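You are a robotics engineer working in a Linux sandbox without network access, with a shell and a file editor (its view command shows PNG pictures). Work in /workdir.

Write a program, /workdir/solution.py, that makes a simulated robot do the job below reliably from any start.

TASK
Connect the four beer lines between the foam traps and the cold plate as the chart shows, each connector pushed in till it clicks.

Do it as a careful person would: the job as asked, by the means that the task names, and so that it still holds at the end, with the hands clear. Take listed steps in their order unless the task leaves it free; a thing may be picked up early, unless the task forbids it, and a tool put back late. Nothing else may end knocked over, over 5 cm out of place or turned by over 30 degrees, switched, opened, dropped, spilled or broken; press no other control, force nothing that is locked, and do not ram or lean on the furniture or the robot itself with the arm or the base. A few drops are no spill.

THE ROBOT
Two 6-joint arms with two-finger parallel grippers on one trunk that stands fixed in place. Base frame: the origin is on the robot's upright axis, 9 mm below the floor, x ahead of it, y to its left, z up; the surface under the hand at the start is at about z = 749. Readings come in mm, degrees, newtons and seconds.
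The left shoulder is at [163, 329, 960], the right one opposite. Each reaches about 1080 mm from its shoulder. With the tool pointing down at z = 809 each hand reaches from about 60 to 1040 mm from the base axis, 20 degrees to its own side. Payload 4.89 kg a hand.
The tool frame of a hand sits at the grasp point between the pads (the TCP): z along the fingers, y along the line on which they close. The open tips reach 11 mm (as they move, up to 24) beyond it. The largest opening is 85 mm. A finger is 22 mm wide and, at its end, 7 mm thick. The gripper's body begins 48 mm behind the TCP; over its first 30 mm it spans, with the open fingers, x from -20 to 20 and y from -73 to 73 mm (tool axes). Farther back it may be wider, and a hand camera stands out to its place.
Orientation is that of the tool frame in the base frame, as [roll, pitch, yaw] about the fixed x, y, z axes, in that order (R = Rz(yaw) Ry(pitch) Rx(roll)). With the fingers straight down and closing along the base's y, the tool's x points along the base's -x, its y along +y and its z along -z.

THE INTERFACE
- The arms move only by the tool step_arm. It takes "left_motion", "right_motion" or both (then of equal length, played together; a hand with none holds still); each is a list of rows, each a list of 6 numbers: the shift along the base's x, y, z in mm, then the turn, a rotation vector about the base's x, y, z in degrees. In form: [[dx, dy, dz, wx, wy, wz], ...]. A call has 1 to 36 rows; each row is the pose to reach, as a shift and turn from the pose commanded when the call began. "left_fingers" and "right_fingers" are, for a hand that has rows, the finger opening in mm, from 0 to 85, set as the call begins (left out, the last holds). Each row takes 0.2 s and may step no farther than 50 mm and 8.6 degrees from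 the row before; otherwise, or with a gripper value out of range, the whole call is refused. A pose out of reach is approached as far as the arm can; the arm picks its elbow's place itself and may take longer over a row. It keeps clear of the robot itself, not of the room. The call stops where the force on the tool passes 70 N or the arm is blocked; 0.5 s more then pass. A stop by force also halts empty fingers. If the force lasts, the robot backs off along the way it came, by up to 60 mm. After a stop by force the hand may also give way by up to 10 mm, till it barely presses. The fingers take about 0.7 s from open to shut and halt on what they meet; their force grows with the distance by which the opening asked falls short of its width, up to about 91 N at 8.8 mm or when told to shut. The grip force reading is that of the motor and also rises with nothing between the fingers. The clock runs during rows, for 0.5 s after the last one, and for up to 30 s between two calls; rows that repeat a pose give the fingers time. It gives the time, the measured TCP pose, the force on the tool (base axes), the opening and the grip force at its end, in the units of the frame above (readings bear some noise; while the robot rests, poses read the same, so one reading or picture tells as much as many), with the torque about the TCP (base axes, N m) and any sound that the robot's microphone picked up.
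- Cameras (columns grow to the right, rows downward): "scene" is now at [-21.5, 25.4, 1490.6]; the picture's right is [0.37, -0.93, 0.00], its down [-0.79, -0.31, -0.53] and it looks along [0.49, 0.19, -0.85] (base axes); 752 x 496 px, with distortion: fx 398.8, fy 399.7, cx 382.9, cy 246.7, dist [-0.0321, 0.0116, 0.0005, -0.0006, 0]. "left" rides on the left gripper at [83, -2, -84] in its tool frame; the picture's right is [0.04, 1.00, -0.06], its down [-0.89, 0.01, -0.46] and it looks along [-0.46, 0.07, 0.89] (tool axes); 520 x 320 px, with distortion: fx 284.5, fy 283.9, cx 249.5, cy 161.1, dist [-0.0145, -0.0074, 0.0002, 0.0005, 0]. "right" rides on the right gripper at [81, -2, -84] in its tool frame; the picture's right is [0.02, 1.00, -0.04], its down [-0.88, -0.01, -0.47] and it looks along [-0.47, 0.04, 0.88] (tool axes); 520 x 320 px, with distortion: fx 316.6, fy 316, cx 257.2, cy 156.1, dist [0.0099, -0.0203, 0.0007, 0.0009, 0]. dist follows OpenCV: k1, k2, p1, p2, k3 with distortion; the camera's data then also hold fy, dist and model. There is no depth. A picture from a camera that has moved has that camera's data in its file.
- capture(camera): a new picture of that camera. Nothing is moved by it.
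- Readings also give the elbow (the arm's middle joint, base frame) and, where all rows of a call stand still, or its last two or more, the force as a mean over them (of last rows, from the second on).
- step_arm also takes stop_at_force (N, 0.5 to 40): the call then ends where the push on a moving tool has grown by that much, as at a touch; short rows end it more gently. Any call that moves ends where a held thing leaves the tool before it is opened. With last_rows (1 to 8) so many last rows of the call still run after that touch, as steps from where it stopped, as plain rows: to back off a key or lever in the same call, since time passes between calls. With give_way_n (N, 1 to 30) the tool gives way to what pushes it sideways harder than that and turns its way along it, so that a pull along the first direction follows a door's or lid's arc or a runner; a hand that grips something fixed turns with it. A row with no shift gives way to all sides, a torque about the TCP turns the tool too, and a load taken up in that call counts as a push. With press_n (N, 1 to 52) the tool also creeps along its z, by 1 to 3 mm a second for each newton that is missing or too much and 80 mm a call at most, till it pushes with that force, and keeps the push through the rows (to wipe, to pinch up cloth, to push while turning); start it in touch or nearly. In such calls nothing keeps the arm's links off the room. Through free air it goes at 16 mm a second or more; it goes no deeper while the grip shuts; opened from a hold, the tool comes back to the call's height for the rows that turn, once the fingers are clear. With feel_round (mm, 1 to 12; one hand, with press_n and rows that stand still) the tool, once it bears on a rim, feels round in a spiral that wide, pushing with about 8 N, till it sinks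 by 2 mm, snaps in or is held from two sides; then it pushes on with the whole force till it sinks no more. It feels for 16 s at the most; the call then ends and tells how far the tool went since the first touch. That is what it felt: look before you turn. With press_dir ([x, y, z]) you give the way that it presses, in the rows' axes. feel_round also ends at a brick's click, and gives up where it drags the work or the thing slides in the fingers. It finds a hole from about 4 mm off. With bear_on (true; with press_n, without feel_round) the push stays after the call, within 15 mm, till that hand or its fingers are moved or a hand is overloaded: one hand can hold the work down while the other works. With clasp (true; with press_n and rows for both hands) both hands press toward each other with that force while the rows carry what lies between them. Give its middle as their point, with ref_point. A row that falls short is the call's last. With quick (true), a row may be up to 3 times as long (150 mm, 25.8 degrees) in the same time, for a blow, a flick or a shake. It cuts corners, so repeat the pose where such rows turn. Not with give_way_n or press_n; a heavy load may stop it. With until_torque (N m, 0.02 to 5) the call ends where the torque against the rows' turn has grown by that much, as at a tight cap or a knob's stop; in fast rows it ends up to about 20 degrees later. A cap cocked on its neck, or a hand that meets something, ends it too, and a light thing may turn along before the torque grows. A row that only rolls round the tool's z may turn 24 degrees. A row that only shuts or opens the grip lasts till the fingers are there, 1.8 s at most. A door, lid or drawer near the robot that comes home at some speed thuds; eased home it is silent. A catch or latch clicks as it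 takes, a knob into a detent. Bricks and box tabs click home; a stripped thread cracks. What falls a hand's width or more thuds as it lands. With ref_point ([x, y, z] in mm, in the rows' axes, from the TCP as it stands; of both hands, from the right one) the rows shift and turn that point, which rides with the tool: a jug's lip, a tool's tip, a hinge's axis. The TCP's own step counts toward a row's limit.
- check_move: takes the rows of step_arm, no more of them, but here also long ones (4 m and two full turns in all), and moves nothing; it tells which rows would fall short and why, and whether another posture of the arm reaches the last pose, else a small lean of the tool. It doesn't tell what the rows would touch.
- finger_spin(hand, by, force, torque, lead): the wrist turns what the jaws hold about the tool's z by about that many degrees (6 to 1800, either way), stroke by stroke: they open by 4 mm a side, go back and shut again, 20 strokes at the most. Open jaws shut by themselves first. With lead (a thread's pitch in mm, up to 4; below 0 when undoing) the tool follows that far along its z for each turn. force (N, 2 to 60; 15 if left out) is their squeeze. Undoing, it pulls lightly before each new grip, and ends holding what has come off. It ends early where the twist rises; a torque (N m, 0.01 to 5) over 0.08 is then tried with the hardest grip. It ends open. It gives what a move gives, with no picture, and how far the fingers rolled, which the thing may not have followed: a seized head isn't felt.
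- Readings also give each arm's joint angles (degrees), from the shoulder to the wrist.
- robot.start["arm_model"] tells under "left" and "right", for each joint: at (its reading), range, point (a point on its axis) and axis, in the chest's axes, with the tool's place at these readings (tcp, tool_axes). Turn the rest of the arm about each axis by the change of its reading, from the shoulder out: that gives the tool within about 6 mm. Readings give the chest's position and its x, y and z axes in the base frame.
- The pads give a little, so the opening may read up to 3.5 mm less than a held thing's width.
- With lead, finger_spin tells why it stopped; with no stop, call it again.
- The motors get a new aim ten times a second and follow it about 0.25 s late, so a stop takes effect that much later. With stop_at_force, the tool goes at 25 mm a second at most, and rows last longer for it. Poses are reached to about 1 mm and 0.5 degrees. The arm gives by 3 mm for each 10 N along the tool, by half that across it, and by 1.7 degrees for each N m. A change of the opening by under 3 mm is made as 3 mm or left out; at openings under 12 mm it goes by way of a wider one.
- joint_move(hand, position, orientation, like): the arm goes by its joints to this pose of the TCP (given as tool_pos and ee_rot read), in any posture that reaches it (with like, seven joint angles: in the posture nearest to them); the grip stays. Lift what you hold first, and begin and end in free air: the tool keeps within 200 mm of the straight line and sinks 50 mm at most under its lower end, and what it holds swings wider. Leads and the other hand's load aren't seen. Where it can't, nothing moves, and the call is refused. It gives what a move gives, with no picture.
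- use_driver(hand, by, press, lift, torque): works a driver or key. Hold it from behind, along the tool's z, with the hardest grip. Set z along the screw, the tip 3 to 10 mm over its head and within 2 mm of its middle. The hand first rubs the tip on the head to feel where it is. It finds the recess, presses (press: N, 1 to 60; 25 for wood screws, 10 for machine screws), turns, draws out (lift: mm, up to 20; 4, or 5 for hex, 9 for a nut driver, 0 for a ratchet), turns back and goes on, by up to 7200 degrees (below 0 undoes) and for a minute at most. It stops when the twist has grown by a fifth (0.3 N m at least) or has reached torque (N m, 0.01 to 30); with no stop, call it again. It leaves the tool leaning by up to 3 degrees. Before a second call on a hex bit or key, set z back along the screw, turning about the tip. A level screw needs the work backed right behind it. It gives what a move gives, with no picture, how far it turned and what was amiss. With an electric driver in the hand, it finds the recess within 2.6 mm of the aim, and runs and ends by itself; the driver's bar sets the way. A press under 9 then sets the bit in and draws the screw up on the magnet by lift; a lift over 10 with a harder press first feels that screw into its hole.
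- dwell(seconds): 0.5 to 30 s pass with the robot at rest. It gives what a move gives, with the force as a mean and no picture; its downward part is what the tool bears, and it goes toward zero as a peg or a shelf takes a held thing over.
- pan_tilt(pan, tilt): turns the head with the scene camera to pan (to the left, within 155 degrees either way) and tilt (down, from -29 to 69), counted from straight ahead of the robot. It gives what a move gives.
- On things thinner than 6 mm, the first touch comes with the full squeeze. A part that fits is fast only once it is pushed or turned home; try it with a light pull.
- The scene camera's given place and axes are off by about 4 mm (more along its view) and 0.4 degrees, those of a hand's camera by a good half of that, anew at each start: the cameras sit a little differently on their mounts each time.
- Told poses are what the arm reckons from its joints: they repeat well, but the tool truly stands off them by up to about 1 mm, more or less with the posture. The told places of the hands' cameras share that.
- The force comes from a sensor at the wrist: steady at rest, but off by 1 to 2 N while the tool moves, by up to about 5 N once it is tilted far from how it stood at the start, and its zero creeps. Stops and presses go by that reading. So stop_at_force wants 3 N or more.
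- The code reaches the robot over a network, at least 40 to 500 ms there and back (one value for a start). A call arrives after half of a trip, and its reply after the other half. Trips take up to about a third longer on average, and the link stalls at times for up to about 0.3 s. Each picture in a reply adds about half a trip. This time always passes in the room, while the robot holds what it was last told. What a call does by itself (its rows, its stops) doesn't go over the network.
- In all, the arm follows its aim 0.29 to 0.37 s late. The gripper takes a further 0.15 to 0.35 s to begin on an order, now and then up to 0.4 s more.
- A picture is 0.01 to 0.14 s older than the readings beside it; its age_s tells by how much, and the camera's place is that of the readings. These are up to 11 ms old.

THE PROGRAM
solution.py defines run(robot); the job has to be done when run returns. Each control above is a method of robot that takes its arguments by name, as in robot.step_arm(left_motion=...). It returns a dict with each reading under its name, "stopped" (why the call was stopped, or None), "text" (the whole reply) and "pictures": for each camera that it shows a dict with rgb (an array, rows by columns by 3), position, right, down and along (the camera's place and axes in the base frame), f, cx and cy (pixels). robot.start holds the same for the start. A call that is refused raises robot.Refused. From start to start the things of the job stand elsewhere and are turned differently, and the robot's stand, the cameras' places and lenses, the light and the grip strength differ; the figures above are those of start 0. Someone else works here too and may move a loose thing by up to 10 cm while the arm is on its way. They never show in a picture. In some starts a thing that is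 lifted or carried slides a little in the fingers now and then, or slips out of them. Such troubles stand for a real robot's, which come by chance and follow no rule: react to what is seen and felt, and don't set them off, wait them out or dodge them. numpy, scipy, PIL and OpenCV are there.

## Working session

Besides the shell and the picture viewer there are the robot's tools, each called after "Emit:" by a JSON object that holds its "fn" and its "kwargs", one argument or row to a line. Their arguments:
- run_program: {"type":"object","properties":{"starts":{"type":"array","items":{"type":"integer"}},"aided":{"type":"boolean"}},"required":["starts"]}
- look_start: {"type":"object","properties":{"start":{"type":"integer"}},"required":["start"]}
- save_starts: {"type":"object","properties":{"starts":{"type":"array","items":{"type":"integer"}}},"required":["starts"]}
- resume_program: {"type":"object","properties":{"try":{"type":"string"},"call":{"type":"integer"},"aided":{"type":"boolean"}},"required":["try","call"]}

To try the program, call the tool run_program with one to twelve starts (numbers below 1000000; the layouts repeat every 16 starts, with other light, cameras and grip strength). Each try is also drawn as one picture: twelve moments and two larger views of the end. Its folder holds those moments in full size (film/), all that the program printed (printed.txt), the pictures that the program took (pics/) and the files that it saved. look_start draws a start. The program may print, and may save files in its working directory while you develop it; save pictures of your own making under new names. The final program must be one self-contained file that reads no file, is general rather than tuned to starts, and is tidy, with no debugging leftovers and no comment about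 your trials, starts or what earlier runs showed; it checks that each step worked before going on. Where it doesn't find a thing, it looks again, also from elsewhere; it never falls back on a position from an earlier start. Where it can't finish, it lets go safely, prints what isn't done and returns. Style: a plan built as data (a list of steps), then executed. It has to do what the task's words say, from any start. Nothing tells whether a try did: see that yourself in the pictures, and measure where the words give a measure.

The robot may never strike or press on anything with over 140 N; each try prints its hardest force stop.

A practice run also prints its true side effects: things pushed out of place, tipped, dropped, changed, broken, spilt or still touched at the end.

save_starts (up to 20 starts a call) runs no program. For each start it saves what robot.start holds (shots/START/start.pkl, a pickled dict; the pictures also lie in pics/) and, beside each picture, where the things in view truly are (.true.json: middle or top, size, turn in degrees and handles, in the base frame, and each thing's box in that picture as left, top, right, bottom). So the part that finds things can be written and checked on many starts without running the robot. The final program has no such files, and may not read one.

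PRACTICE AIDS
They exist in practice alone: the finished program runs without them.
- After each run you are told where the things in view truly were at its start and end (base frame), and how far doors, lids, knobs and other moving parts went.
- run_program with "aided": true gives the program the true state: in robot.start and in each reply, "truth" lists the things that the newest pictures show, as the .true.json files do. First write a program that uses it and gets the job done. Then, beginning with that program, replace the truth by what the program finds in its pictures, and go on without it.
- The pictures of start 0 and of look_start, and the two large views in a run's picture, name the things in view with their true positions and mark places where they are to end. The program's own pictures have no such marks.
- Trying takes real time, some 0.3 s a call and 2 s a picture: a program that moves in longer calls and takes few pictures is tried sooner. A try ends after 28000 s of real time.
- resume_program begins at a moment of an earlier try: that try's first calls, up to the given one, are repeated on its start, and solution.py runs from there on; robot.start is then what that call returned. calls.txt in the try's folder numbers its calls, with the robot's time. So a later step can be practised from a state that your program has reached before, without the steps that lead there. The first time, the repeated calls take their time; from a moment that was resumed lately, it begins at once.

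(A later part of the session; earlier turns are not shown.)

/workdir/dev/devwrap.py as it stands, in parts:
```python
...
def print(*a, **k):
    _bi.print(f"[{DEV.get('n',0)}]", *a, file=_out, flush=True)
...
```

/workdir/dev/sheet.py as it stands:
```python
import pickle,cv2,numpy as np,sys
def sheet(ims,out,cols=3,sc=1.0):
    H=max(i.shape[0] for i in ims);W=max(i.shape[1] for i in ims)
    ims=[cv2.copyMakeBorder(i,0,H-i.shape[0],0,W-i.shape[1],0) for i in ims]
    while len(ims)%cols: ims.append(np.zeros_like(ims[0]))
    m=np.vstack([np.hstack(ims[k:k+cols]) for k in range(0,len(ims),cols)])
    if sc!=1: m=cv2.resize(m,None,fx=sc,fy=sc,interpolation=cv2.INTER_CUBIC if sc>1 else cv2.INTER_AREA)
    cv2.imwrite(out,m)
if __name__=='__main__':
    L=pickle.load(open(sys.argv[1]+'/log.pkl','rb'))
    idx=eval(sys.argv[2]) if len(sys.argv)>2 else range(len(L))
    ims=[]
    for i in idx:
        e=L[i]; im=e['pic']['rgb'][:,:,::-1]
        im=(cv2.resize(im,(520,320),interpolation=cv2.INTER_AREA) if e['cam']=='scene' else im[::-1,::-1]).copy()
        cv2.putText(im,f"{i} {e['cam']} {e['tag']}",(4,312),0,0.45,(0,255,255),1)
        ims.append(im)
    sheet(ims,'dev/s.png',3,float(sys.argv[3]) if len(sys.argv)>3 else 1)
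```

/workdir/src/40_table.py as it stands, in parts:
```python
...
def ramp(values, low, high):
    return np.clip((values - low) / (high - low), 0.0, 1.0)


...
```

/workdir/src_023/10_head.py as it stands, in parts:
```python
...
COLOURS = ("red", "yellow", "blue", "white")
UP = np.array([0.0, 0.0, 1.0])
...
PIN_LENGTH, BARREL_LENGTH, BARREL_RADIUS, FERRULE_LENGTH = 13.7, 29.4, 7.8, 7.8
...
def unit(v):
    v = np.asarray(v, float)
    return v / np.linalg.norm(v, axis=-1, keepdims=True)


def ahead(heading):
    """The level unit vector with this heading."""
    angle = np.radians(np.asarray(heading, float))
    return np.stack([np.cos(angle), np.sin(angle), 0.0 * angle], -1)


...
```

```bash
cd /workdir && cat > dev/t_dip.py <<'E'
from lib import *
import time
R=pickle.load(open('/tmp/dip.pkl','rb'))
def silhouette(P,sight,centre,axis,grow,blur):
    across=unit(np.cross(sight,axis)); along=np.cross(across,sight)
    u,v=(abs(((P-centre)*w).sum(-1)) for w in (along,across))
    cos=abs(sight@axis); r=BARREL_RADIUS
    end=BARREL_LENGTH/2*np.sqrt(1-cos**2)+cos*np.sqrt((r*r-v*v).clip(0))
    return ramp(r+grow-v,-blur,blur)*ramp(end+grow-u,-blur,blur)
def fit(r,slack=1.5,use=(0,1)):
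    V=r['views']; n=V[1]
    M=[(abs(v['a'])<27)&(abs(v['b'])<13)&~((v['a']<-4)&(abs(v['b'])<5.5))&(v['seen']>.9)&(v['other']<.3) for v in V]
    def res(x):
        axis=np.cos(np.radians(x[4]))*ahead(n['heading']+x[3])-np.sin(np.radians(x[4]))*UP
        out=[]
        for k in use:
            v,m=V[k],M[k]; c=n['centre']+x[:3]+(np.r_[x[7:9],0] if k==0 else 0)
            out.append((silhouette(v['P'][m],v['sight'][m],c,axis,x[5+k],(2.,1.)[k])-v['paint'][m])*(.4,1)[k])
        return np.concatenate(out+[x[7:9]/slack,x[5:7],[x[2]/20]])
    f=min((least_squares(res,np.r_[0,0,d/4,0,d,0,0,0,0],x_scale=[1,1,1,4,4,1,1,1,1],diff_step=None,ftol=1e-3) for d in (0,25)),key=lambda f:f.cost)
    return f
if __name__=='__main__':
    t0=time.time(); O=[]
    for r in R:
        f=fit(r); n=r['views'][1]; e=n['centre']+f.x[:3]-r['t']['centre']; e0=n['centre']-r['t']['centre']
        O.append([90-r['t']['tilt'],f.x[4],f.x[2],e@ahead(n['heading']),e@ahead(n['heading']+90),e[2],e0@ahead(n['heading']),f.cost,f.x[3]])
    O=np.array(O); print((time.time()-t0)/len(R))
    for c in COLOURS:
        m=np.array([r['c']==c for r in R])&(abs(O[:,0])<3); print(c,m.sum(),O[m].mean(0),O[m].std(0))
    for r,o in zip(R,O):
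        if abs(o[0])>6 or abs(o[1])>10: print(r['d'],r['n'],r['c'],o)
E
python3 dev/t_dip.py
```

```text
0.06811387858159862
red 59 [ 0.1 10.7  2.1 -2.9  0.1  2.  -1.2  3.  -0.5] [0.3 3.1 1.4 0.8 0.5 1.5 0.9 2.2 1.1]
yellow 61 [-0.  11.1  2.9 -2.8 -0.2  2.8 -0.5  3.5  0.5] [0.3 9.1 1.7 1.1 0.5 1.8 1.4 1.2 1. ]
blue 75 [ 0.  12.2  1.7 -2.5  0.1  1.6 -1.2  1.9 -0.4] [0.2 2.8 1.3 0.8 0.7 1.4 1.6 0.8 2.4]
white 78 [ 0.1 10.4  2.1 -2.   0.   1.9 -0.6  9.9  0.4] [ 0.5 11.4  2.8  1.1  0.6  2.9  2.1  8.   1.5]
runs/018_start19 69 red [ 0.  12.8  2.8 -1.4 -0.3  2.9  1.   3.8  0.3]
runs/018_start19 138 blue [ 0.  11.1  0.7 -2.5 -0.1  0.8 -1.4  2.2 -0.4]
runs/018_start19 147 blue [ 0.  14.4  1.3 -2.4  0.   1.4 -1.4  1.9  2.9]
runs/018_start19 160 white [ 0.  14.3  2.5 -2.7 -0.   2.6 -0.1  5.6 -0.3]
runs/018_start19 231 blue [ 0.  10.2  0.4 -2.5 -0.3  0.5 -1.4  2.6 -0.4]
runs/018_start19 240 blue [ 0.  16.   1.6 -2.5 -0.   1.7 -1.4  2.2  3. ]
runs/018_start19 316 yellow [ 0.  13.7  2.2 -3.2  0.   2.3 -1.3  2.2 -0.2]
runs/018_start19 324 yellow [ 0.  15.9  3.4 -1.6 -0.2  3.5  1.3  4.6 -0.2]
runs/018_start24 71 red [15.  28.   2.5 -0.8  1.2 -0.6 -0.6  5.7 -0.3]
runs/018_start24 76 red [15.  -4.8  4.9 -1.5  0.5  1.8 -5.1  7.2 -0.5]
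runs/018_start24 79 red [15.   3.2  5.9 -1.4  0.4  2.7 -9.3 12.  -1. ]
runs/018_start24 123 blue [ 0.  16.8  3.5 -2.2  1.   3.3  0.3  1.8  0.6]
runs/018_start24 194 red [ 10.  -13.8   3.7  -2.    0.9   1.5  -3.2   7.8   0.1]
runs/018_start24 199 red [10.  24.6  3.4 -2.1  1.8  1.3 -1.7  5.6  0.9]
runs/018_start24 204 red [10.  -8.9  1.7 -2.4  1.3 -0.5 -3.   8.8  0.5]
runs/018_start24 212 red [ 10.  -10.4   3.4  -2.1   0.8   1.2  -3.4   7.7  -0.6]
runs/018_start24 217 red [10.  20.1  4.2 -1.2  1.4  2.   1.4  2.   1.4]
runs/018_start24 222 red [10.  -5.3  3.7 -2.   0.6  1.6 -4.9  4.9  0.3]
runs/018_start24 276 yellow [ 6.  27.   8.7 -2.4  0.3  7.5  3.1  3.4  1.1]
runs/018_start24 368 red [13.  22.6  6.4 -1.9  0.1  4.2  2.3  4.4  1.1]
runs/018_start24 479 red [ 9.  20.4  5.9 -2.1  1.2  3.8  1.7  1.5  0.9]
runs/018_start24 563 white [10.  15.1  3.9 -3.5  0.2  1.8 -1.   2.8  1.9]
runs/018_start24 571 white [ 0.  19.3  5.5 -2.   0.   5.3  1.6 14.   1. ]
runs/018_start25 62 blue [ 0.  15.4  2.9 -2.5  2.   3.1 -8.9  3.1 -9.6]
runs/018_start25 105 red [ 0.  11.8  3.4 -3.2  0.7  3.6 -1.1  3.8 -0.7]
runs/018_start25 113 red [ 0.  15.7  3.2 -3.5 -0.1  3.4 -1.5  2.1  0.2]
runs/018_start25 180 yellow [ 0.  14.2  3.8 -3.6  0.3  4.  -0.3  2.5 -0.6]
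runs/018_start25 191 yellow [ 0.  13.   0.1 -0.8 -0.6  0.3 -0.3  3.   0.5]
runs/018_start25 265 blue [ 3.  18.2  3.2 -2.8 -0.9  2.4 -0.7  1.8  0. ]
runs/018_start25 283 white [ 0.  12.5  2.6 -3.   0.9  2.8 -0.7  5.  -0.1]
runs/018_start25 291 white [ 0.  17.1  0.4 -0.7 -0.4  0.6  0.   5.9  0.5]
runs/018_start25 379 blue [ 0.  12.8  3.2 -3.9  0.4  3.4 -1.1  1.6 -0.3]
runs/018_start25 387 blue [ 0.  15.8  2.1 -2.2 -1.   2.3 -0.8  1.6  0.4]
runs/018_start25 458 white [ 5.  16.4  2.8 -1.9  0.2  2.   0.1  2.3 -0.5]
runs/018_start25 466 white [ 5.  16.3  2.4 -1.8  0.3  1.6 -0.1  2.3 -0.4]
runs/018_start25 474 white [ 5.  15.4  3.5 -2.4  0.2  2.7  0.7  2.4 -0.2]
runs/018_start25 495 white [ 8.  16.9  3.4 -2.4 -0.2  2.6  0.2  2.1 -0.3]
runs/018_start25 503 white [ 0.  14.5  0.6 -0.5 -0.3  0.8 -0.4 19.2  0.1]
runs/018_start26 93 blue [ 0.  14.9  4.3 -4.1  0.1  4.9 -1.2  1.1  0.1]
runs/018_start26 160 white [  0.  -20.4   6.7  -2.9  -0.1   7.4  -7.1  33.6   0.2]
runs/018_start26 188 red [ 0.  10.8  2.5 -3.1  0.8  3.2 -1.1  2.2  0.1]
runs/018_start26 253 white [ 0.  54.  13.8 -1.2 -0.2 14.4  6.2  7.8  2.8]
runs/018_start26 357 yellow [-1.  10.5  2.5 -2.9 -0.1  2.2 -0.4  4.5 -0.1]
runs/018_start28 65 red [ 0.  13.9  3.3 -3.6  0.8  3.3 -1.1  1.7 -4.6]
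runs/018_start28 83 white [ 0.  11.   2.1 -3.6  0.4  2.1 -1.5  3.5  0. ]
runs/018_start28 91 white [ 0.  17.   3.6 -1.7 -0.5  3.6  0.7 24.1  0.4]
runs/018_start28 163 blue [ 0.  13.   1.8 -3.4  0.4  1.8 -2.   1.3  0.1]
runs/018_start28 171 blue [ 0.  15.8  4.5 -2.   0.3  4.5  1.3  2.4  0.7]
runs/018_start28 262 red [ 0.  12.3  2.6 -4.1  0.1  2.6 -2.2  1.1  0. ]
runs/018_start28 270 red [ 0.  15.2  3.2 -3.1  0.3  3.2 -0.6  2.7  0.6]
runs/018_start28 344 yellow [ 0.  11.6  2.5 -4.1 -0.3  2.5 -1.9  2.4  1.4]
runs/018_start28 353 yellow [ 0.  15.   5.8 -4.2 -0.6  5.8 -0.4  2.2  0.3]
runs/018_start29 63 red [ 3.  20.   1.6 -2.4  0.6  0.6 -1.4  5.3 -0.2]
runs/018_start29 165 white [ 0.  16.9  3.2 -1.6 -0.4  2.2  0.8  5.2 -0.7]
runs/018_start29 185 red [  7.   24.5   9.1  -7.2   3.    7.1 -10.2  52.6  -1.6]
runs/018_start29 220 red [10.  13.   3.8 -2.5 -0.5  0.8  0.1  2.3 -0.8]
runs/018_start29 228 red [ 4.  11.6 33.2 -0.3  0.2 -2.8 21.6  7.6 -1.3]
runs/018_start29 241 red [11.  13.6  3.5 -1.8 -0.6  0.5  0.4  2.  -0.9]
runs/018_start29 262 red [ 3.  11.6 33.5 -0.4  0.1 -2.5 24.2  9.4 -0.9]
runs/018_start29 285 red [ 3.  10.   2.6 -1.9 -0.7  1.5 -0.   2.2 -0.1]
runs/018_start29 293 red [25.  23.3  6.7 -1.2 -0.4 -0.3  3.3  2.4 -1.6]
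runs/018_start29 405 red [14.  16.9  5.1 -2.   0.7  2.1  2.9 14.9 -4.4]
runs/018_start29 419 red [14.  22.4  7.1 -2.3  0.6  4.1  3.1 21.1 -6.9]
runs/018_start29 518 red [15.  19.3  5.1 -2.9  0.1  1.1  0.4  2.9 -1. ]
runs/018_start29 592 red [15.  18.3 16.8 -2.4  0.3  0.8  9.6  3.1 -1.7]
runs/018_start31 62 blue [ 0.  13.5  1.1 -3.5  0.7  1.6 -2.5  0.9 -2.3]
runs/018_start31 70 blue [ 0.  13.8  0.3 -2.5  0.9  0.9 -2.   1.5  1.4]
runs/018_start31 138 red [ 0.  14.   2.8 -3.7 -0.7  3.3 -2.   2.4  0. ]
runs/018_start31 146 red [ 0.  14.8  2.7 -3.6  0.7  3.2 -1.6  1.9 -0.3]
runs/018_start31 163 yellow [ 0.  12.9  2.8 -3.9 -0.1  3.3 -1.7  2.   1. ]
runs/018_start31 171 yellow [ 0.  22.7  4.  -3.1  0.6  4.5 -0.1  4.6  0.6]
runs/018_start31 202 red [ 0.  14.1  2.5 -3.  -0.1  3.  -1.5  2.1  0.3]
runs/018_start31 211 red [ 0.  14.5  2.7 -3.4  0.7  3.2 -1.3  2.2 -0.2]
runs/018_start31 280 yellow [ 0.  13.3  2.4 -4.  -0.1  2.9 -1.9  2.2  1.1]
runs/018_start31 288 yellow [ 0.  22.6  5.6 -4.2  0.8  6.1 -0.1  5.3  0.5]
runs/018_start31 412 white [ 0.  13.4  2.6 -4.3  0.3  3.1 -2.1  2.7  0.1]
runs/018_start31 420 white [ 0.  21.   3.2 -1.9  0.6  3.7  0.2 18.3  0.2]
runs/018_start58 86 blue [ 0.  10.5 -0.6 -2.6 -0.7 -0.6 -2.4  1.7 -2.6]
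runs/018_start58 112 blue [ 0.  13.   1.6 -2.5  0.2  1.6 -1.2  1.3 -0.2]
runs/018_start58 291 white [  0.  -26.7   6.5  -3.3   0.1   6.5  -6.4  25.7  -0.5]
runs/018_start58 296 white [ 0.  14.9 -1.8 -1.3  0.9 -1.9 -2.8  7.8  3.8]
runs/018_start58 301 white [  0.  -25.4   6.2  -3.1   0.1   6.2  -6.2  25.6  -0.9]
runs/018_start58 350 white [  0.  -27.7   7.3  -3.    0.    7.3  -6.4  26.5  -1. ]
runs/018_start58 355 white [ 0.  16.3 -2.5 -0.2  1.  -2.5 -3.4 11.2  3.6]
runs/018_start58 360 white [  0.  -26.8   7.1  -3.    0.1   7.1  -6.5  25.6  -0.5]
runs/018_start58 413 red [ 0.  10.7  2.2 -2.8  0.3  2.2 -1.2  1.5 -0. ]
runs/018_start58 483 white [ 2.  11.2  3.2 -3.4 -0.4  2.2 -0.8  3.   0.7]
runs/018_start58 492 white [ 0.  18.7  4.2 -1.4  0.4  4.2  1.4 20.2 -0.2]
runs/018_start58 567 yellow [ -7.  -27.2   4.1  -2.7  -0.1   2.    1.9   5.   -4. ]
runs/018_start58 576 yellow [-1.  10.9  2.7 -2.8  0.2  1.7 -0.7  2.5 -0.1]
runs/019_start24 71 red [15.  26.6  0.2 -0.4  2.1 -3.2 -0.9  5.6 -0.1]
runs/019_start24 116 blue [ 0.  17.2  3.  -2.3  1.7  2.6 -0.1  2.7  0.9]
runs/019_start24 190 red [ 10.  -15.    4.2  -1.7  -0.5   1.8  -3.3   7.2   0.3]
runs/019_start24 218 red [14.  21.8  4.5 -1.2  1.7  1.1  1.7  2.6  0.8]
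runs/019_start24 361 yellow [ 0.  13.3  4.4 -2.5 -0.2  4.   0.3  3.6  1.3]
runs/019_start24 465 white [ 0.  23.1  8.6 -3.1  1.5  8.2  2.3 14.9  0.7]
runs/019_start25 62 blue [  0.   12.4   1.   -1.7   1.7   1.5  -7.9   2.1 -10.7]
runs/019_start25 100 red [ 0.  12.3  2.4 -2.5  0.6  2.9 -0.8  4.7 -0.7]
runs/019_start25 109 red [ 0.  14.9  2.3 -4.1 -0.5  2.8 -2.7  2.3  0.4]
runs/019_start25 181 yellow [ 0.  13.5  2.5 -3.1 -0.   2.9 -0.7  2.6 -0.4]
runs/019_start25 191 yellow [ 0.  12.4 -1.9 -0.9 -0.9 -1.4 -1.5  2.6  0.2]
runs/019_start25 264 blue [ 3.  19.3  2.5 -2.2 -0.9  2.  -0.7  1.6  0.2]
runs/019_start25 282 white [ 0.  12.   0.6 -1.6  0.1  1.  -0.4  5.4 -0.3]
runs/019_start25 291 white [ 0.  16.7 -0.2 -0.9 -0.2  0.2 -0.7 11.2  0.2]
runs/019_start25 365 blue [ 0.  12.4  2.4 -3.   0.4  2.9 -0.7  2.5 -0.1]
runs/019_start25 376 blue [ 0.  15.5  1.9 -3.  -0.8  2.3 -1.6  1.7  0.3]
runs/019_start29 72 yellow [ 0.  12.9  3.4 -2.5 -0.4  2.5  0.6  3.3  0.3]
runs/019_start29 142 red [ 3.  17.   1.2 -2.3  0.5  0.3 -1.3  5.8  0.2]
runs/019_start29 280 white [ 0.  14.4  1.4 -2.4 -0.5  0.5 -1.5  3.3 -0. ]
runs/019_start29 428 white [ 4.  22.4  3.7 -0.8  0.   1.8  1.5 12.3  0.1]
runs/019_start29 455 white [ 2.  21.3  5.  -1.7 -0.3  4.1  1.7 11.2 -0.5]
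runs/019_start60 65 red [ 0.  13.6  2.9 -2.9  0.2  2.7 -0.4  2.  -4.9]
runs/019_start60 83 white [ 0.  13.2  3.3 -3.   0.4  3.1 -0.2  4.1  0.2]
runs/019_start60 92 white [ 0.  14.6  0.7 -0.6 -0.2  0.4 -0.2 27.1  0.1]
runs/019_start60 159 yellow [ 0.  14.3  3.2 -3.1 -0.2  3.  -0.3  3.  -0.3]
runs/019_start60 169 yellow [ 0.  13.4  0.8 -2.5 -0.6  0.6 -1.5  2.7  0.4]
runs/019_start60 257 red [ 3.  14.3  0.2 -2.4 -0.5 -1.  -2.4  2.6  0.5]
runs/019_start60 275 blue [ 0.  14.1  1.8 -2.6 -0.3  1.5 -1.1  1.3 -0.2]
runs/019_start60 355 red [ 0.  12.7  3.2 -3.2  0.6  3.  -1.1  3.1 -0.5]
runs/019_start60 364 red [ 0.  10.2 -0.4 -2.   0.1 -0.6 -1.8  2.1 -0.6]
runs/019_start61 75 yellow [ 0.  11.3  3.4 -2.  -0.2  2.4  1.1  3.7  0.4]
runs/019_start61 147 blue [ 0.  16.1  4.1 -3.3 -0.7  3.1 -1.7  2.8 -0.2]
runs/019_start61 174 blue [ 0.  11.6  3.7 -2.5  0.4  2.7  0.5  1.3  0.2]
runs/019_start61 272 red [ 5.  19.6  5.9 -3.3  1.7  3.9 -3.6 12.  -1.5]
runs/019_start61 382 red [ 7.  10.4  3.4 -2.2  0.6  1.4  0.1  2.  -0.1]
runs/019_start61 411 red [ 8.  10.4  3.  -1.6  0.4  1.   0.7  1.9  0.2]
runs/019_start63 62 white [ 1.  13.1  3.4 -3.8  1.2  3.4  1.6  6.3 -0.9]
runs/019_start63 143 blue [ 0.  15.   1.5 -2.4 -0.   1.4 -1.2  1.2 -3. ]
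runs/019_start63 152 blue [ 0.  12.4  0.6 -2.7 -1.3  0.5 -2.4  3.1  2.6]
runs/019_start63 239 red [ 0.  11.3 -1.1 -2.1 -0.1 -1.2 -2.9  2.1 -0.3]
runs/019_start63 251 red [ 0.  11.8 -0.3 -2.2  0.1 -0.4 -2.6  2.6 -0.3]
runs/019_start63 266 yellow [ 0.  23.3  3.8 -1.6 -0.5  3.7  1.3  3.5  1. ]
runs/019_start63 302 red [ 0.  15.   3.  -2.9  0.4  2.9 -1.   1.9 -0.1]
runs/019_start63 312 red [ 0.  11.8 -0.4 -0.9 -0.6 -0.5 -0.6  2.4 -0.3]
runs/019_start64 65 blue [ 0.  14.7  2.4 -3.2  0.4  2.2 -1.7  1.3 -0.9]
runs/019_start64 83 blue [ 0.  10.4  1.7 -2.   0.1  1.4  0.   2.2  3.7]
runs/019_start64 110 blue [ 0.  12.7  1.6 -1.6  0.2  1.4 -0.1  1.1  0.4]
runs/019_start64 270 white [ 0.  19.5  4.5 -2.2 -0.5  4.2  0.7 10.   0.9]
runs/019_start64 340 yellow [  0.  -30.1   6.   -3.4  -1.1   5.7  -6.    6.1  -2.3]
runs/019_start64 369 yellow [ 0.  19.9  3.4 -1.9 -0.4  3.1  0.8  3.5  1.2]
runs/019_start72 65 red [16.  27.7  3.2 -0.9  0.6 -0.4 -0.4  8.2 -2.4]
runs/019_start72 70 red [16.  -6.7  6.7 -1.2 -0.8  3.1 -5.6  7.7 -0.4]
runs/019_start72 116 red [10.  18.3  4.2 -1.4  0.3  1.6  1.   6.9  2. ]
runs/019_start72 197 blue [ 0.  12.   2.5 -2.9  0.4  1.8 -0.5  1.8 -0.4]
runs/019_start72 206 blue [ 0.  14.1  1.3 -1.7 -0.3  0.7 -0.4  1.7  0.2]
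runs/019_start72 319 blue [ 4.  11.6  3.2 -2.4 -0.5  1.6  0.5  2.1  1.1]
runs/019_start72 360 yellow [ 0.  13.8  4.9 -3.4 -0.5  4.2  2.   4.4  3. ]
runs/019_start72 387 yellow [ 0.  10.3 -0.2 -0.8 -0.6 -0.9 -0.1  3.2  0.3]
runs/019_start72 482 white [ 0.  17.8  3.2 -1.8 -0.1  2.6  0.7 13.6  0.1]
runs/019_start73 62 blue [  0.   12.    0.4  -0.9   0.5  -0.1  -5.9   1.3 -10.6]
runs/019_start73 100 white [ 0.  10.5 -0.6  0.5  0.9 -1.   0.9  3.3 -0.6]
runs/019_start73 109 white [ 0.  16.5  0.  -0.5 -1.6 -0.4 -0.3  6.8 -0.2]
runs/019_start73 179 red [ 0.  12.3  1.1 -1.5  0.7  0.6 -0.7  1.4  0.3]
runs/019_start73 188 red [ 0.  13.2  2.6 -3.5 -0.3  2.2 -1.7  2.3 -0.5]
runs/019_start73 255 yellow [ 0.  12.1  2.  -1.6  0.2  1.5  0.4  2.7 -0. ]
runs/019_start73 265 yellow [ 0.  14.9  1.9 -2.  -0.4  1.5 -0.5  3.4  0.3]
runs/019_start73 330 blue [ 0.  11.7  2.  -1.8 -0.1  1.5  1.3  2.7 -0. ]
runs/019_start73 342 blue [ 0.  14.8  1.9 -2.8 -0.4  1.4 -1.1  1.6 -0.7]
runs/019_start74 80 blue [ 0.  13.9  1.4 -4.  -0.2  1.7 -3.   1.8 -1.1]
runs/019_start74 89 blue [ 0.  13.3  2.7 -2.1  0.6  2.9  0.2  1.4 -0.2]
runs/019_start74 246 white [ 0.  10.9  3.4 -4.3 -0.6  3.6 -1.2  3.   0.3]
runs/019_start74 255 white [ 0.  11.8 -2.1  0.2 -0.1 -1.9 -1.   4.4  2.3]
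runs/019_start74 331 yellow [-8.  -8.3  2.8 -3.6 -0.7  1.   0.3  6.1 -0.5]
runs/019_start74 444 yellow [ 0.  11.9  3.7 -2.1 -0.9  3.9  0.5  2.2 -0. ]
runs/021_start63 62 white [ 1.  13.   4.  -4.2  0.5  4.2  1.9  6.9 -1.1]
runs/021_start63 71 white [-2.  12.   1.8 -2.3 -1.4  2.  -1.2 16.7  2.2]
runs/021_start63 185 blue [ 0.  15.3  3.5 -3.4  0.8  3.7 -1.1  1.3 -3.1]
runs/021_start63 194 blue [ 0.  13.2  1.6 -3.6 -1.3  1.8 -2.5  3.7  1.3]
runs/021_start63 295 red [ 0.  14.4 -1.3 -2.5  0.3 -1.1 -3.5  6.  -0.7]
runs/021_start63 331 red [ 2.  12.1  3.5 -3.9 -0.1  3.7 -1.3  3.5 -0.3]
runs/021_start63 340 red [ 5.  13.4  1.4 -1.5 -0.5  0.6 -0.2  1.9 -0.4]
runs/021_start63 424 yellow [ 0.  12.6  4.7 -4.1 -0.8  4.8 -0.1  2.5  0.8]
runs/021_start63 435 yellow [ 0.  22.5  2.7 -2.2 -1.   2.9 -0.1  3.5  0.4]
runs/021_start72 65 red [16.  28.3  3.  -1.2  0.6 -0.2 -0.9  7.4 -3. ]
runs/021_start72 70 red [16.  29.   6.  -0.9 -0.8  2.8 -5.6  7.7 -0.3]
runs/021_start72 117 red [10.  18.7  3.2 -0.7  0.3  1.   1.2  5.7  1.8]
runs/021_start72 208 blue [ 0.  12.6  2.6 -2.9  0.5  2.4 -0.8  1.6 -0.5]
runs/021_start72 217 blue [ 0.  15.5  1.6 -0.9  0.   1.4  0.5  1.6  0.3]
runs/021_start72 293 yellow [ 0.  13.6  6.  -4.  -0.3  5.8  2.7  4.4  2.6]
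runs/021_start72 322 yellow [ 0.  12.7  2.6 -2.4 -0.1  2.4 -0.2  3.7  0. ]
runs/021_start72 401 white [ 0.  10.3  3.1 -2.4  0.5  2.9  0.5  3.   2.9]
runs/021_start72 430 white [ 0.  18.8  3.6 -1.3 -0.8  3.4  1.2 13.5 -0.1]
runs/021_start75 62 red [ 0.  11.   2.7 -2.9  0.   1.8 -0.6  2.9  0.1]
runs/021_start75 72 red [ 0.  11.1  2.  -2.3 -0.4  1.1 -0.5  1.4 -0.2]
runs/021_start75 146 blue [ 0.  10.9  2.6 -2.4  0.2  1.8 -0.3  1.6 -0. ]
runs/021_start75 156 blue [ 0.  10.9 -0.7 -1.2  0.  -1.6 -1.2  1.3  1.3]
runs/021_start75 237 white [ 0.  11.   3.  -2.2  0.5  2.1  0.4  3.   1.5]
runs/021_start75 247 white [ 0.  12.1  1.8 -2.  -0.1  0.9 -0.6 21.8  0. ]
runs/021_start75 329 yellow [ 0.  16.5  1.7 -2.3 -0.1  0.9 -0.9  2.9  1.8]
runs/021_start75 339 yellow [ 0.  20.5  4.5 -2.2 -0.5  3.7  1.1  4.3  0.1]
runs/021_start76 62 red [ 0.  10.9  0.6 -2.6 -0.5  0.8 -1.8  2.4 -3.8]
runs/021_start76 81 white [ 0.  11.1 -1.  -0.9  0.5 -0.7 -1.   4.2 -0.4]
runs/021_start76 91 white [ 0.  15.3  2.1 -1.8  0.6  2.4 -0.5 26.3  0.7]
runs/021_start76 187 blue [ 0.  12.3 -0.2 -2.4  0.5  0.1 -2.1  1.3 -0.4]
runs/021_start76 198 blue [ 0.  13.4  0.4 -1.5  0.   0.7 -0.6  1.6  0.5]
runs/021_start76 297 red [ 0.  11.5  2.  -3.3  0.1  2.3 -1.9  2.8 -0.4]
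runs/021_start76 306 red [ 0.  14.   3.1 -3.7 -0.7  3.4 -1.6  2.8  1.2]
runs/021_start76 381 yellow [ 0.  10.   0.3 -2.3 -0.2  0.6 -1.5  2.5  0.9]
runs/021_start76 391 yellow [ 0.  12.3  2.2 -2.8  0.1  2.4 -1.4  2.8  0.7]
runs/021_start77 71 yellow [ 0.  14.6  5.5 -4.1 -0.1  4.5  0.3  3.6  0.9]
runs/021_start77 196 blue [ 0.  13.7  3.5 -3.6 -0.3  2.5 -0.6  4.4  0.4]
runs/021_start77 225 blue [ 0.  15.2  5.  -3.9 -0.3  4.  -0.1  6.5  1.1]
runs/021_start77 273 red [ 4.  11.3  4.  -3.5 -0.2  2.  -0.7  1.8  0.4]
runs/021_start77 302 white [ 0.  15.4  3.6 -2.7 -0.1  2.6 -0.1 10.7  1.1]
runs/021_start77 325 red [ 4.  11.5  3.7 -3.6  0.3  2.7 -1.   1.5  0.4]
runs/021_start77 378 white [ 0.  15.   4.  -2.5 -0.2  3.   0.9 12.5  1.1]
runs/021_start77 456 red [ 4.  10.7  4.4 -3.7  0.2  2.4 -1.   2.1  1.5]
runs/021_start77 475 blue [ 0.  12.   2.7 -2.9 -0.2  1.7 -0.5  1.3  0.4]
runs/021_start77 503 blue [ 5.  15.5  4.8 -3.1  0.4  2.8  0.4  1.2  0.8]
runs/021_start79 65 white [ 0.  17.6  5.8 -4.7 -0.2  5.6  2.7  5.6 -0.5]
runs/021_start79 74 white [ 2.  16.6  2.2 -1.6  0.2  1.9 -0.5 23.4  1.8]
runs/021_start79 151 blue [ 0.  16.1  3.  -3.3 -0.   2.8 -1.2  1.2 -2.9]
runs/021_start79 161 blue [ 0.  13.8  0.9 -2.7 -0.2  0.7 -1.7  1.8  1.5]
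runs/021_start79 242 red [ 0.  16.   3.2 -3.   0.3  3.  -0.3  8.3  0.9]
runs/021_start79 252 red [ 0.  14.   1.8 -2.   0.1  1.5 -0.5  1.7  0.2]
runs/021_start79 329 yellow [ 0.  14.1  4.6 -4.5 -0.6  4.3 -0.8  2.3  0.6]
runs/021_start79 339 yellow [ 0.  21.9  3.7 -2.4 -0.1  3.4  0.3  2.9  0.8]
runs/021_start80 62 blue [ 0.  15.3  2.8 -2.8  1.3  3.  -1.1  1.2 -1.3]
runs/021_start80 81 blue [ 0.  13.9  3.7 -2.8 -1.4  3.9  0.3  2.1  4.8]
runs/021_start80 100 blue [ 0.  10.3  0.6 -2.3  0.5  0.8 -1.5  1.2  0.2]
runs/021_start80 109 blue [ 0.  13.6  2.3 -1.6 -0.4  2.5  0.3  1.1  0.4]
runs/021_start80 191 red [ 0.  10.6  4.3 -3.3  0.1  4.4 -0.5  1.7 -0.1]
runs/021_start80 201 red [ 0.  10.4  2.5 -2.3 -0.4  2.6 -0.2  1.9  0.4]
runs/021_start80 285 white [ 0.  10.8  1.  -2.4  0.5  1.2 -1.4  2.1  1. ]
runs/021_start80 295 white [ 0.  19.8  3.7 -1.1 -0.6  3.8  1.2 10.3  0.8]
runs/021_start80 378 yellow [  0.  -31.4   5.5  -4.1  -1.1   5.7  -6.2   7.4  -2.6]
runs/021_start80 425 yellow [ 0.  11.8  4.  -3.   0.8  4.2 -0.1  1.9  0.6]
runs/021_start81 205 blue [ 0.  10.1  1.4 -1.1 -0.8  1.2  0.4  1.5  0.5]
runs/021_start81 313 white [ 0.  14.2  2.4 -0.7 -0.9  2.2  1.3 14.5 -0.1]
runs/021_start81 389 yellow [ 0.  19.4  4.7 -2.6 -0.3  4.5  1.   5.3 -0.1]
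runs/021_start81 437 yellow [ 5.  18.4  4.1 -1.6 -0.3  2.9  1.7  4.4  0.4]
runs/021_start82 89 blue [ 0.  10.5  2.2 -2.4  0.4  2.4 -0.6  1.8 -0.2]
runs/021_start82 98 blue [ 0.  14.8  1.3 -2.1 -0.3  1.4 -0.9  2.2 -0.3]
runs/021_start82 199 blue [ 2.  13.   1.3 -2.7 -0.4  1.5 -1.6  1.2 -0.7]
runs/021_start82 271 white [ 0.  13.7  1.7 -2.4  0.9  1.8 -0.7  3.2 -0.1]
runs/021_start82 280 white [ 0.  11.2 -1.1 -0.3  0.7 -0.9 -0.  19.1  0.2]
runs/021_start82 367 red [ 0.  12.8  2.  -1.9  0.5  2.1 -0.5  2.1 -0.4]
runs/021_start82 495 yellow [ 0.  14.7  2.6 -2.3  0.4  2.7  0.   3.4 -0.1]
runs/021_start82 504 yellow [ 9.  19.4  3.9 -1.5  0.2  3.   2.   5.1 -0.8]
runs/021_start82 605 yellow [ 0.  14.5  4.8 -4.2  0.3  4.9 -0.3  5.1 -0.5]
runs/021_start83 78 red [ 0.  12.4  2.2 -2.6  0.3  2.4 -0.7  2.4 -0.2]
runs/021_start83 152 blue [ 0.  10.5  2.9 -3.  -1.   3.2 -0.2  2.6 -0.2]
runs/021_start83 162 blue [ 0.  12.9  0.5 -2.3  0.4  0.8 -1.6  2.7  1.9]
runs/021_start83 256 white [ 0.  11.9  1.6 -1.6  0.   1.9  0.3  4.5 -0.1]
runs/021_start83 265 white [ 0.  12.1 -1.  -0.3  0.2 -0.7 -0.6  4.2  0.4]
runs/021_start83 349 yellow [ 0.  12.5  2.1 -1.3 -0.4  2.4  0.8  2.7  0.1]
runs/021_start83 359 yellow [ 0.  13.   2.8 -3.1 -0.1  3.1 -0.7  3.3  0.1]
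runs/027_start104 5 red [32.  32.2  9.  -1.9 -0.3 -0.2 -0.  22.8 11. ]
runs/027_start104 8 red [32.  33.5 10.  -1.8 -0.4  0.8  4.2  4.7  5.6]
runs/027_start104 22 red [32.  30.8  8.9 -1.9 -0.5 -0.3  0.8 16.  11.8]
runs/027_start104 36 red [30.  28.8  9.2 -1.5 -0.3  1.   2.2  5.7 10.3]
runs/028_start104 5 red [30.  30.1  6.9 -1.9 -0.7 -1.3  1.4  3.1  2.9]
runs/028_start104 19 red [33.  32.1  7.3  0.3 -0.1 -1.9  1.3 15.8  1.7]
runs/028_start104 33 red [28.  24.6  6.   1.1  1.6 -1.1 -0.6 13.6 -0.7]
runs/029_start104 5 red [30.  30.3  9.4 -2.9 -0.3  1.3  2.3  2.3 -2.9]
runs/029_start104 13 red [ 5.  16.3  4.5 -3.1  0.2  3.3  0.1  2.1 -0.3]
runs/029_start104 127 white [ 0.  16.6  3.6 -1.4 -0.1  3.4  1.5 11.   0.1]
runs/029_start104 202 red [20.  47.8 12.7  0.  -0.3  8.6  2.6  5.1  2.3]
runs/029_start104 223 red [20.  23.2  5.3 -1.6 -0.2  1.2  0.3  2.5  0.7]
runs/029_start104 240 red [ 8.  16.9  2.8 -1.8 -1.4  0.7  0.5  6.9  2.7]
runs/029_start104 250 red [ 8.  16.2  6.2 -3.3 -0.   4.   0.8  2.6 -0.1]
runs/029_start104 348 red [ 6.  18.1  4.7 -2.6  0.   3.5  0.5  1.9 -0.1]
```

```bash
cd /workdir && ls && wc -l src/*.py && diff -r src src_023 | head -120
```

```text
build.sh
dev
pics
runs
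shots
solution.py
src
src_014
src_018
src_020
src_023
start0
  156 src/10_head.py
  129 src/20_sockets.py
  108 src/30_shapes.py
  228 src/40_table.py
   69 src/45_chart.py
  171 src/50_arms.py
  302 src/60_grips.py
  163 src/65_insertion.py
  566 src/70_job.py
 1892 total
diff -r src/40_table.py src_023/40_table.py
68c68
<         self.sights = np.zeros(self.points.shape, np.float32)
---
>         self.steepness = np.zeros(self.x.shape, np.float32)
92,94c92,94
<         sights = unit(view.position - self.points)
<         better = seen & (sights[..., 2] > self.sights[..., 2])
<         for old, new in [(self.clutter, clutter), (self.seen, seen), (self.sights, sights)]:
---
>         steepness = seen * unit(view.position - self.points)[..., 2]
>         better = steepness > self.steepness
>         for old, new in [(self.clutter, clutter), (self.seen, seen), (self.steepness, steepness)]:
diff -r src/65_insertion.py src_023/65_insertion.py
94,97c94
<         pose = pose_with(axes, self.tip, self.on_axis(8))
<         lowest = pose.to_base(hand_points(16))[:, 2].min() - self.planner.rig.table
<         if lowest < 10 or not self.planner.fits(self.hand, pose, 16, 0.0):
<             print('  no room', angle, lowest)  #DBG
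---
>         if not self.planner.fits(self.hand, pose_with(axes, self.tip, self.on_axis(8)), 16, 0.0):
117c114
<         for angle in np.array([0, 6, 12, 18, 24, 30, 36, -6, -12]) * (1 if self.sags else -1):
---
>         for angle in np.array([0, 6, 12, 18, 24, -6, -12]) * (1 if self.sags else -1):
```

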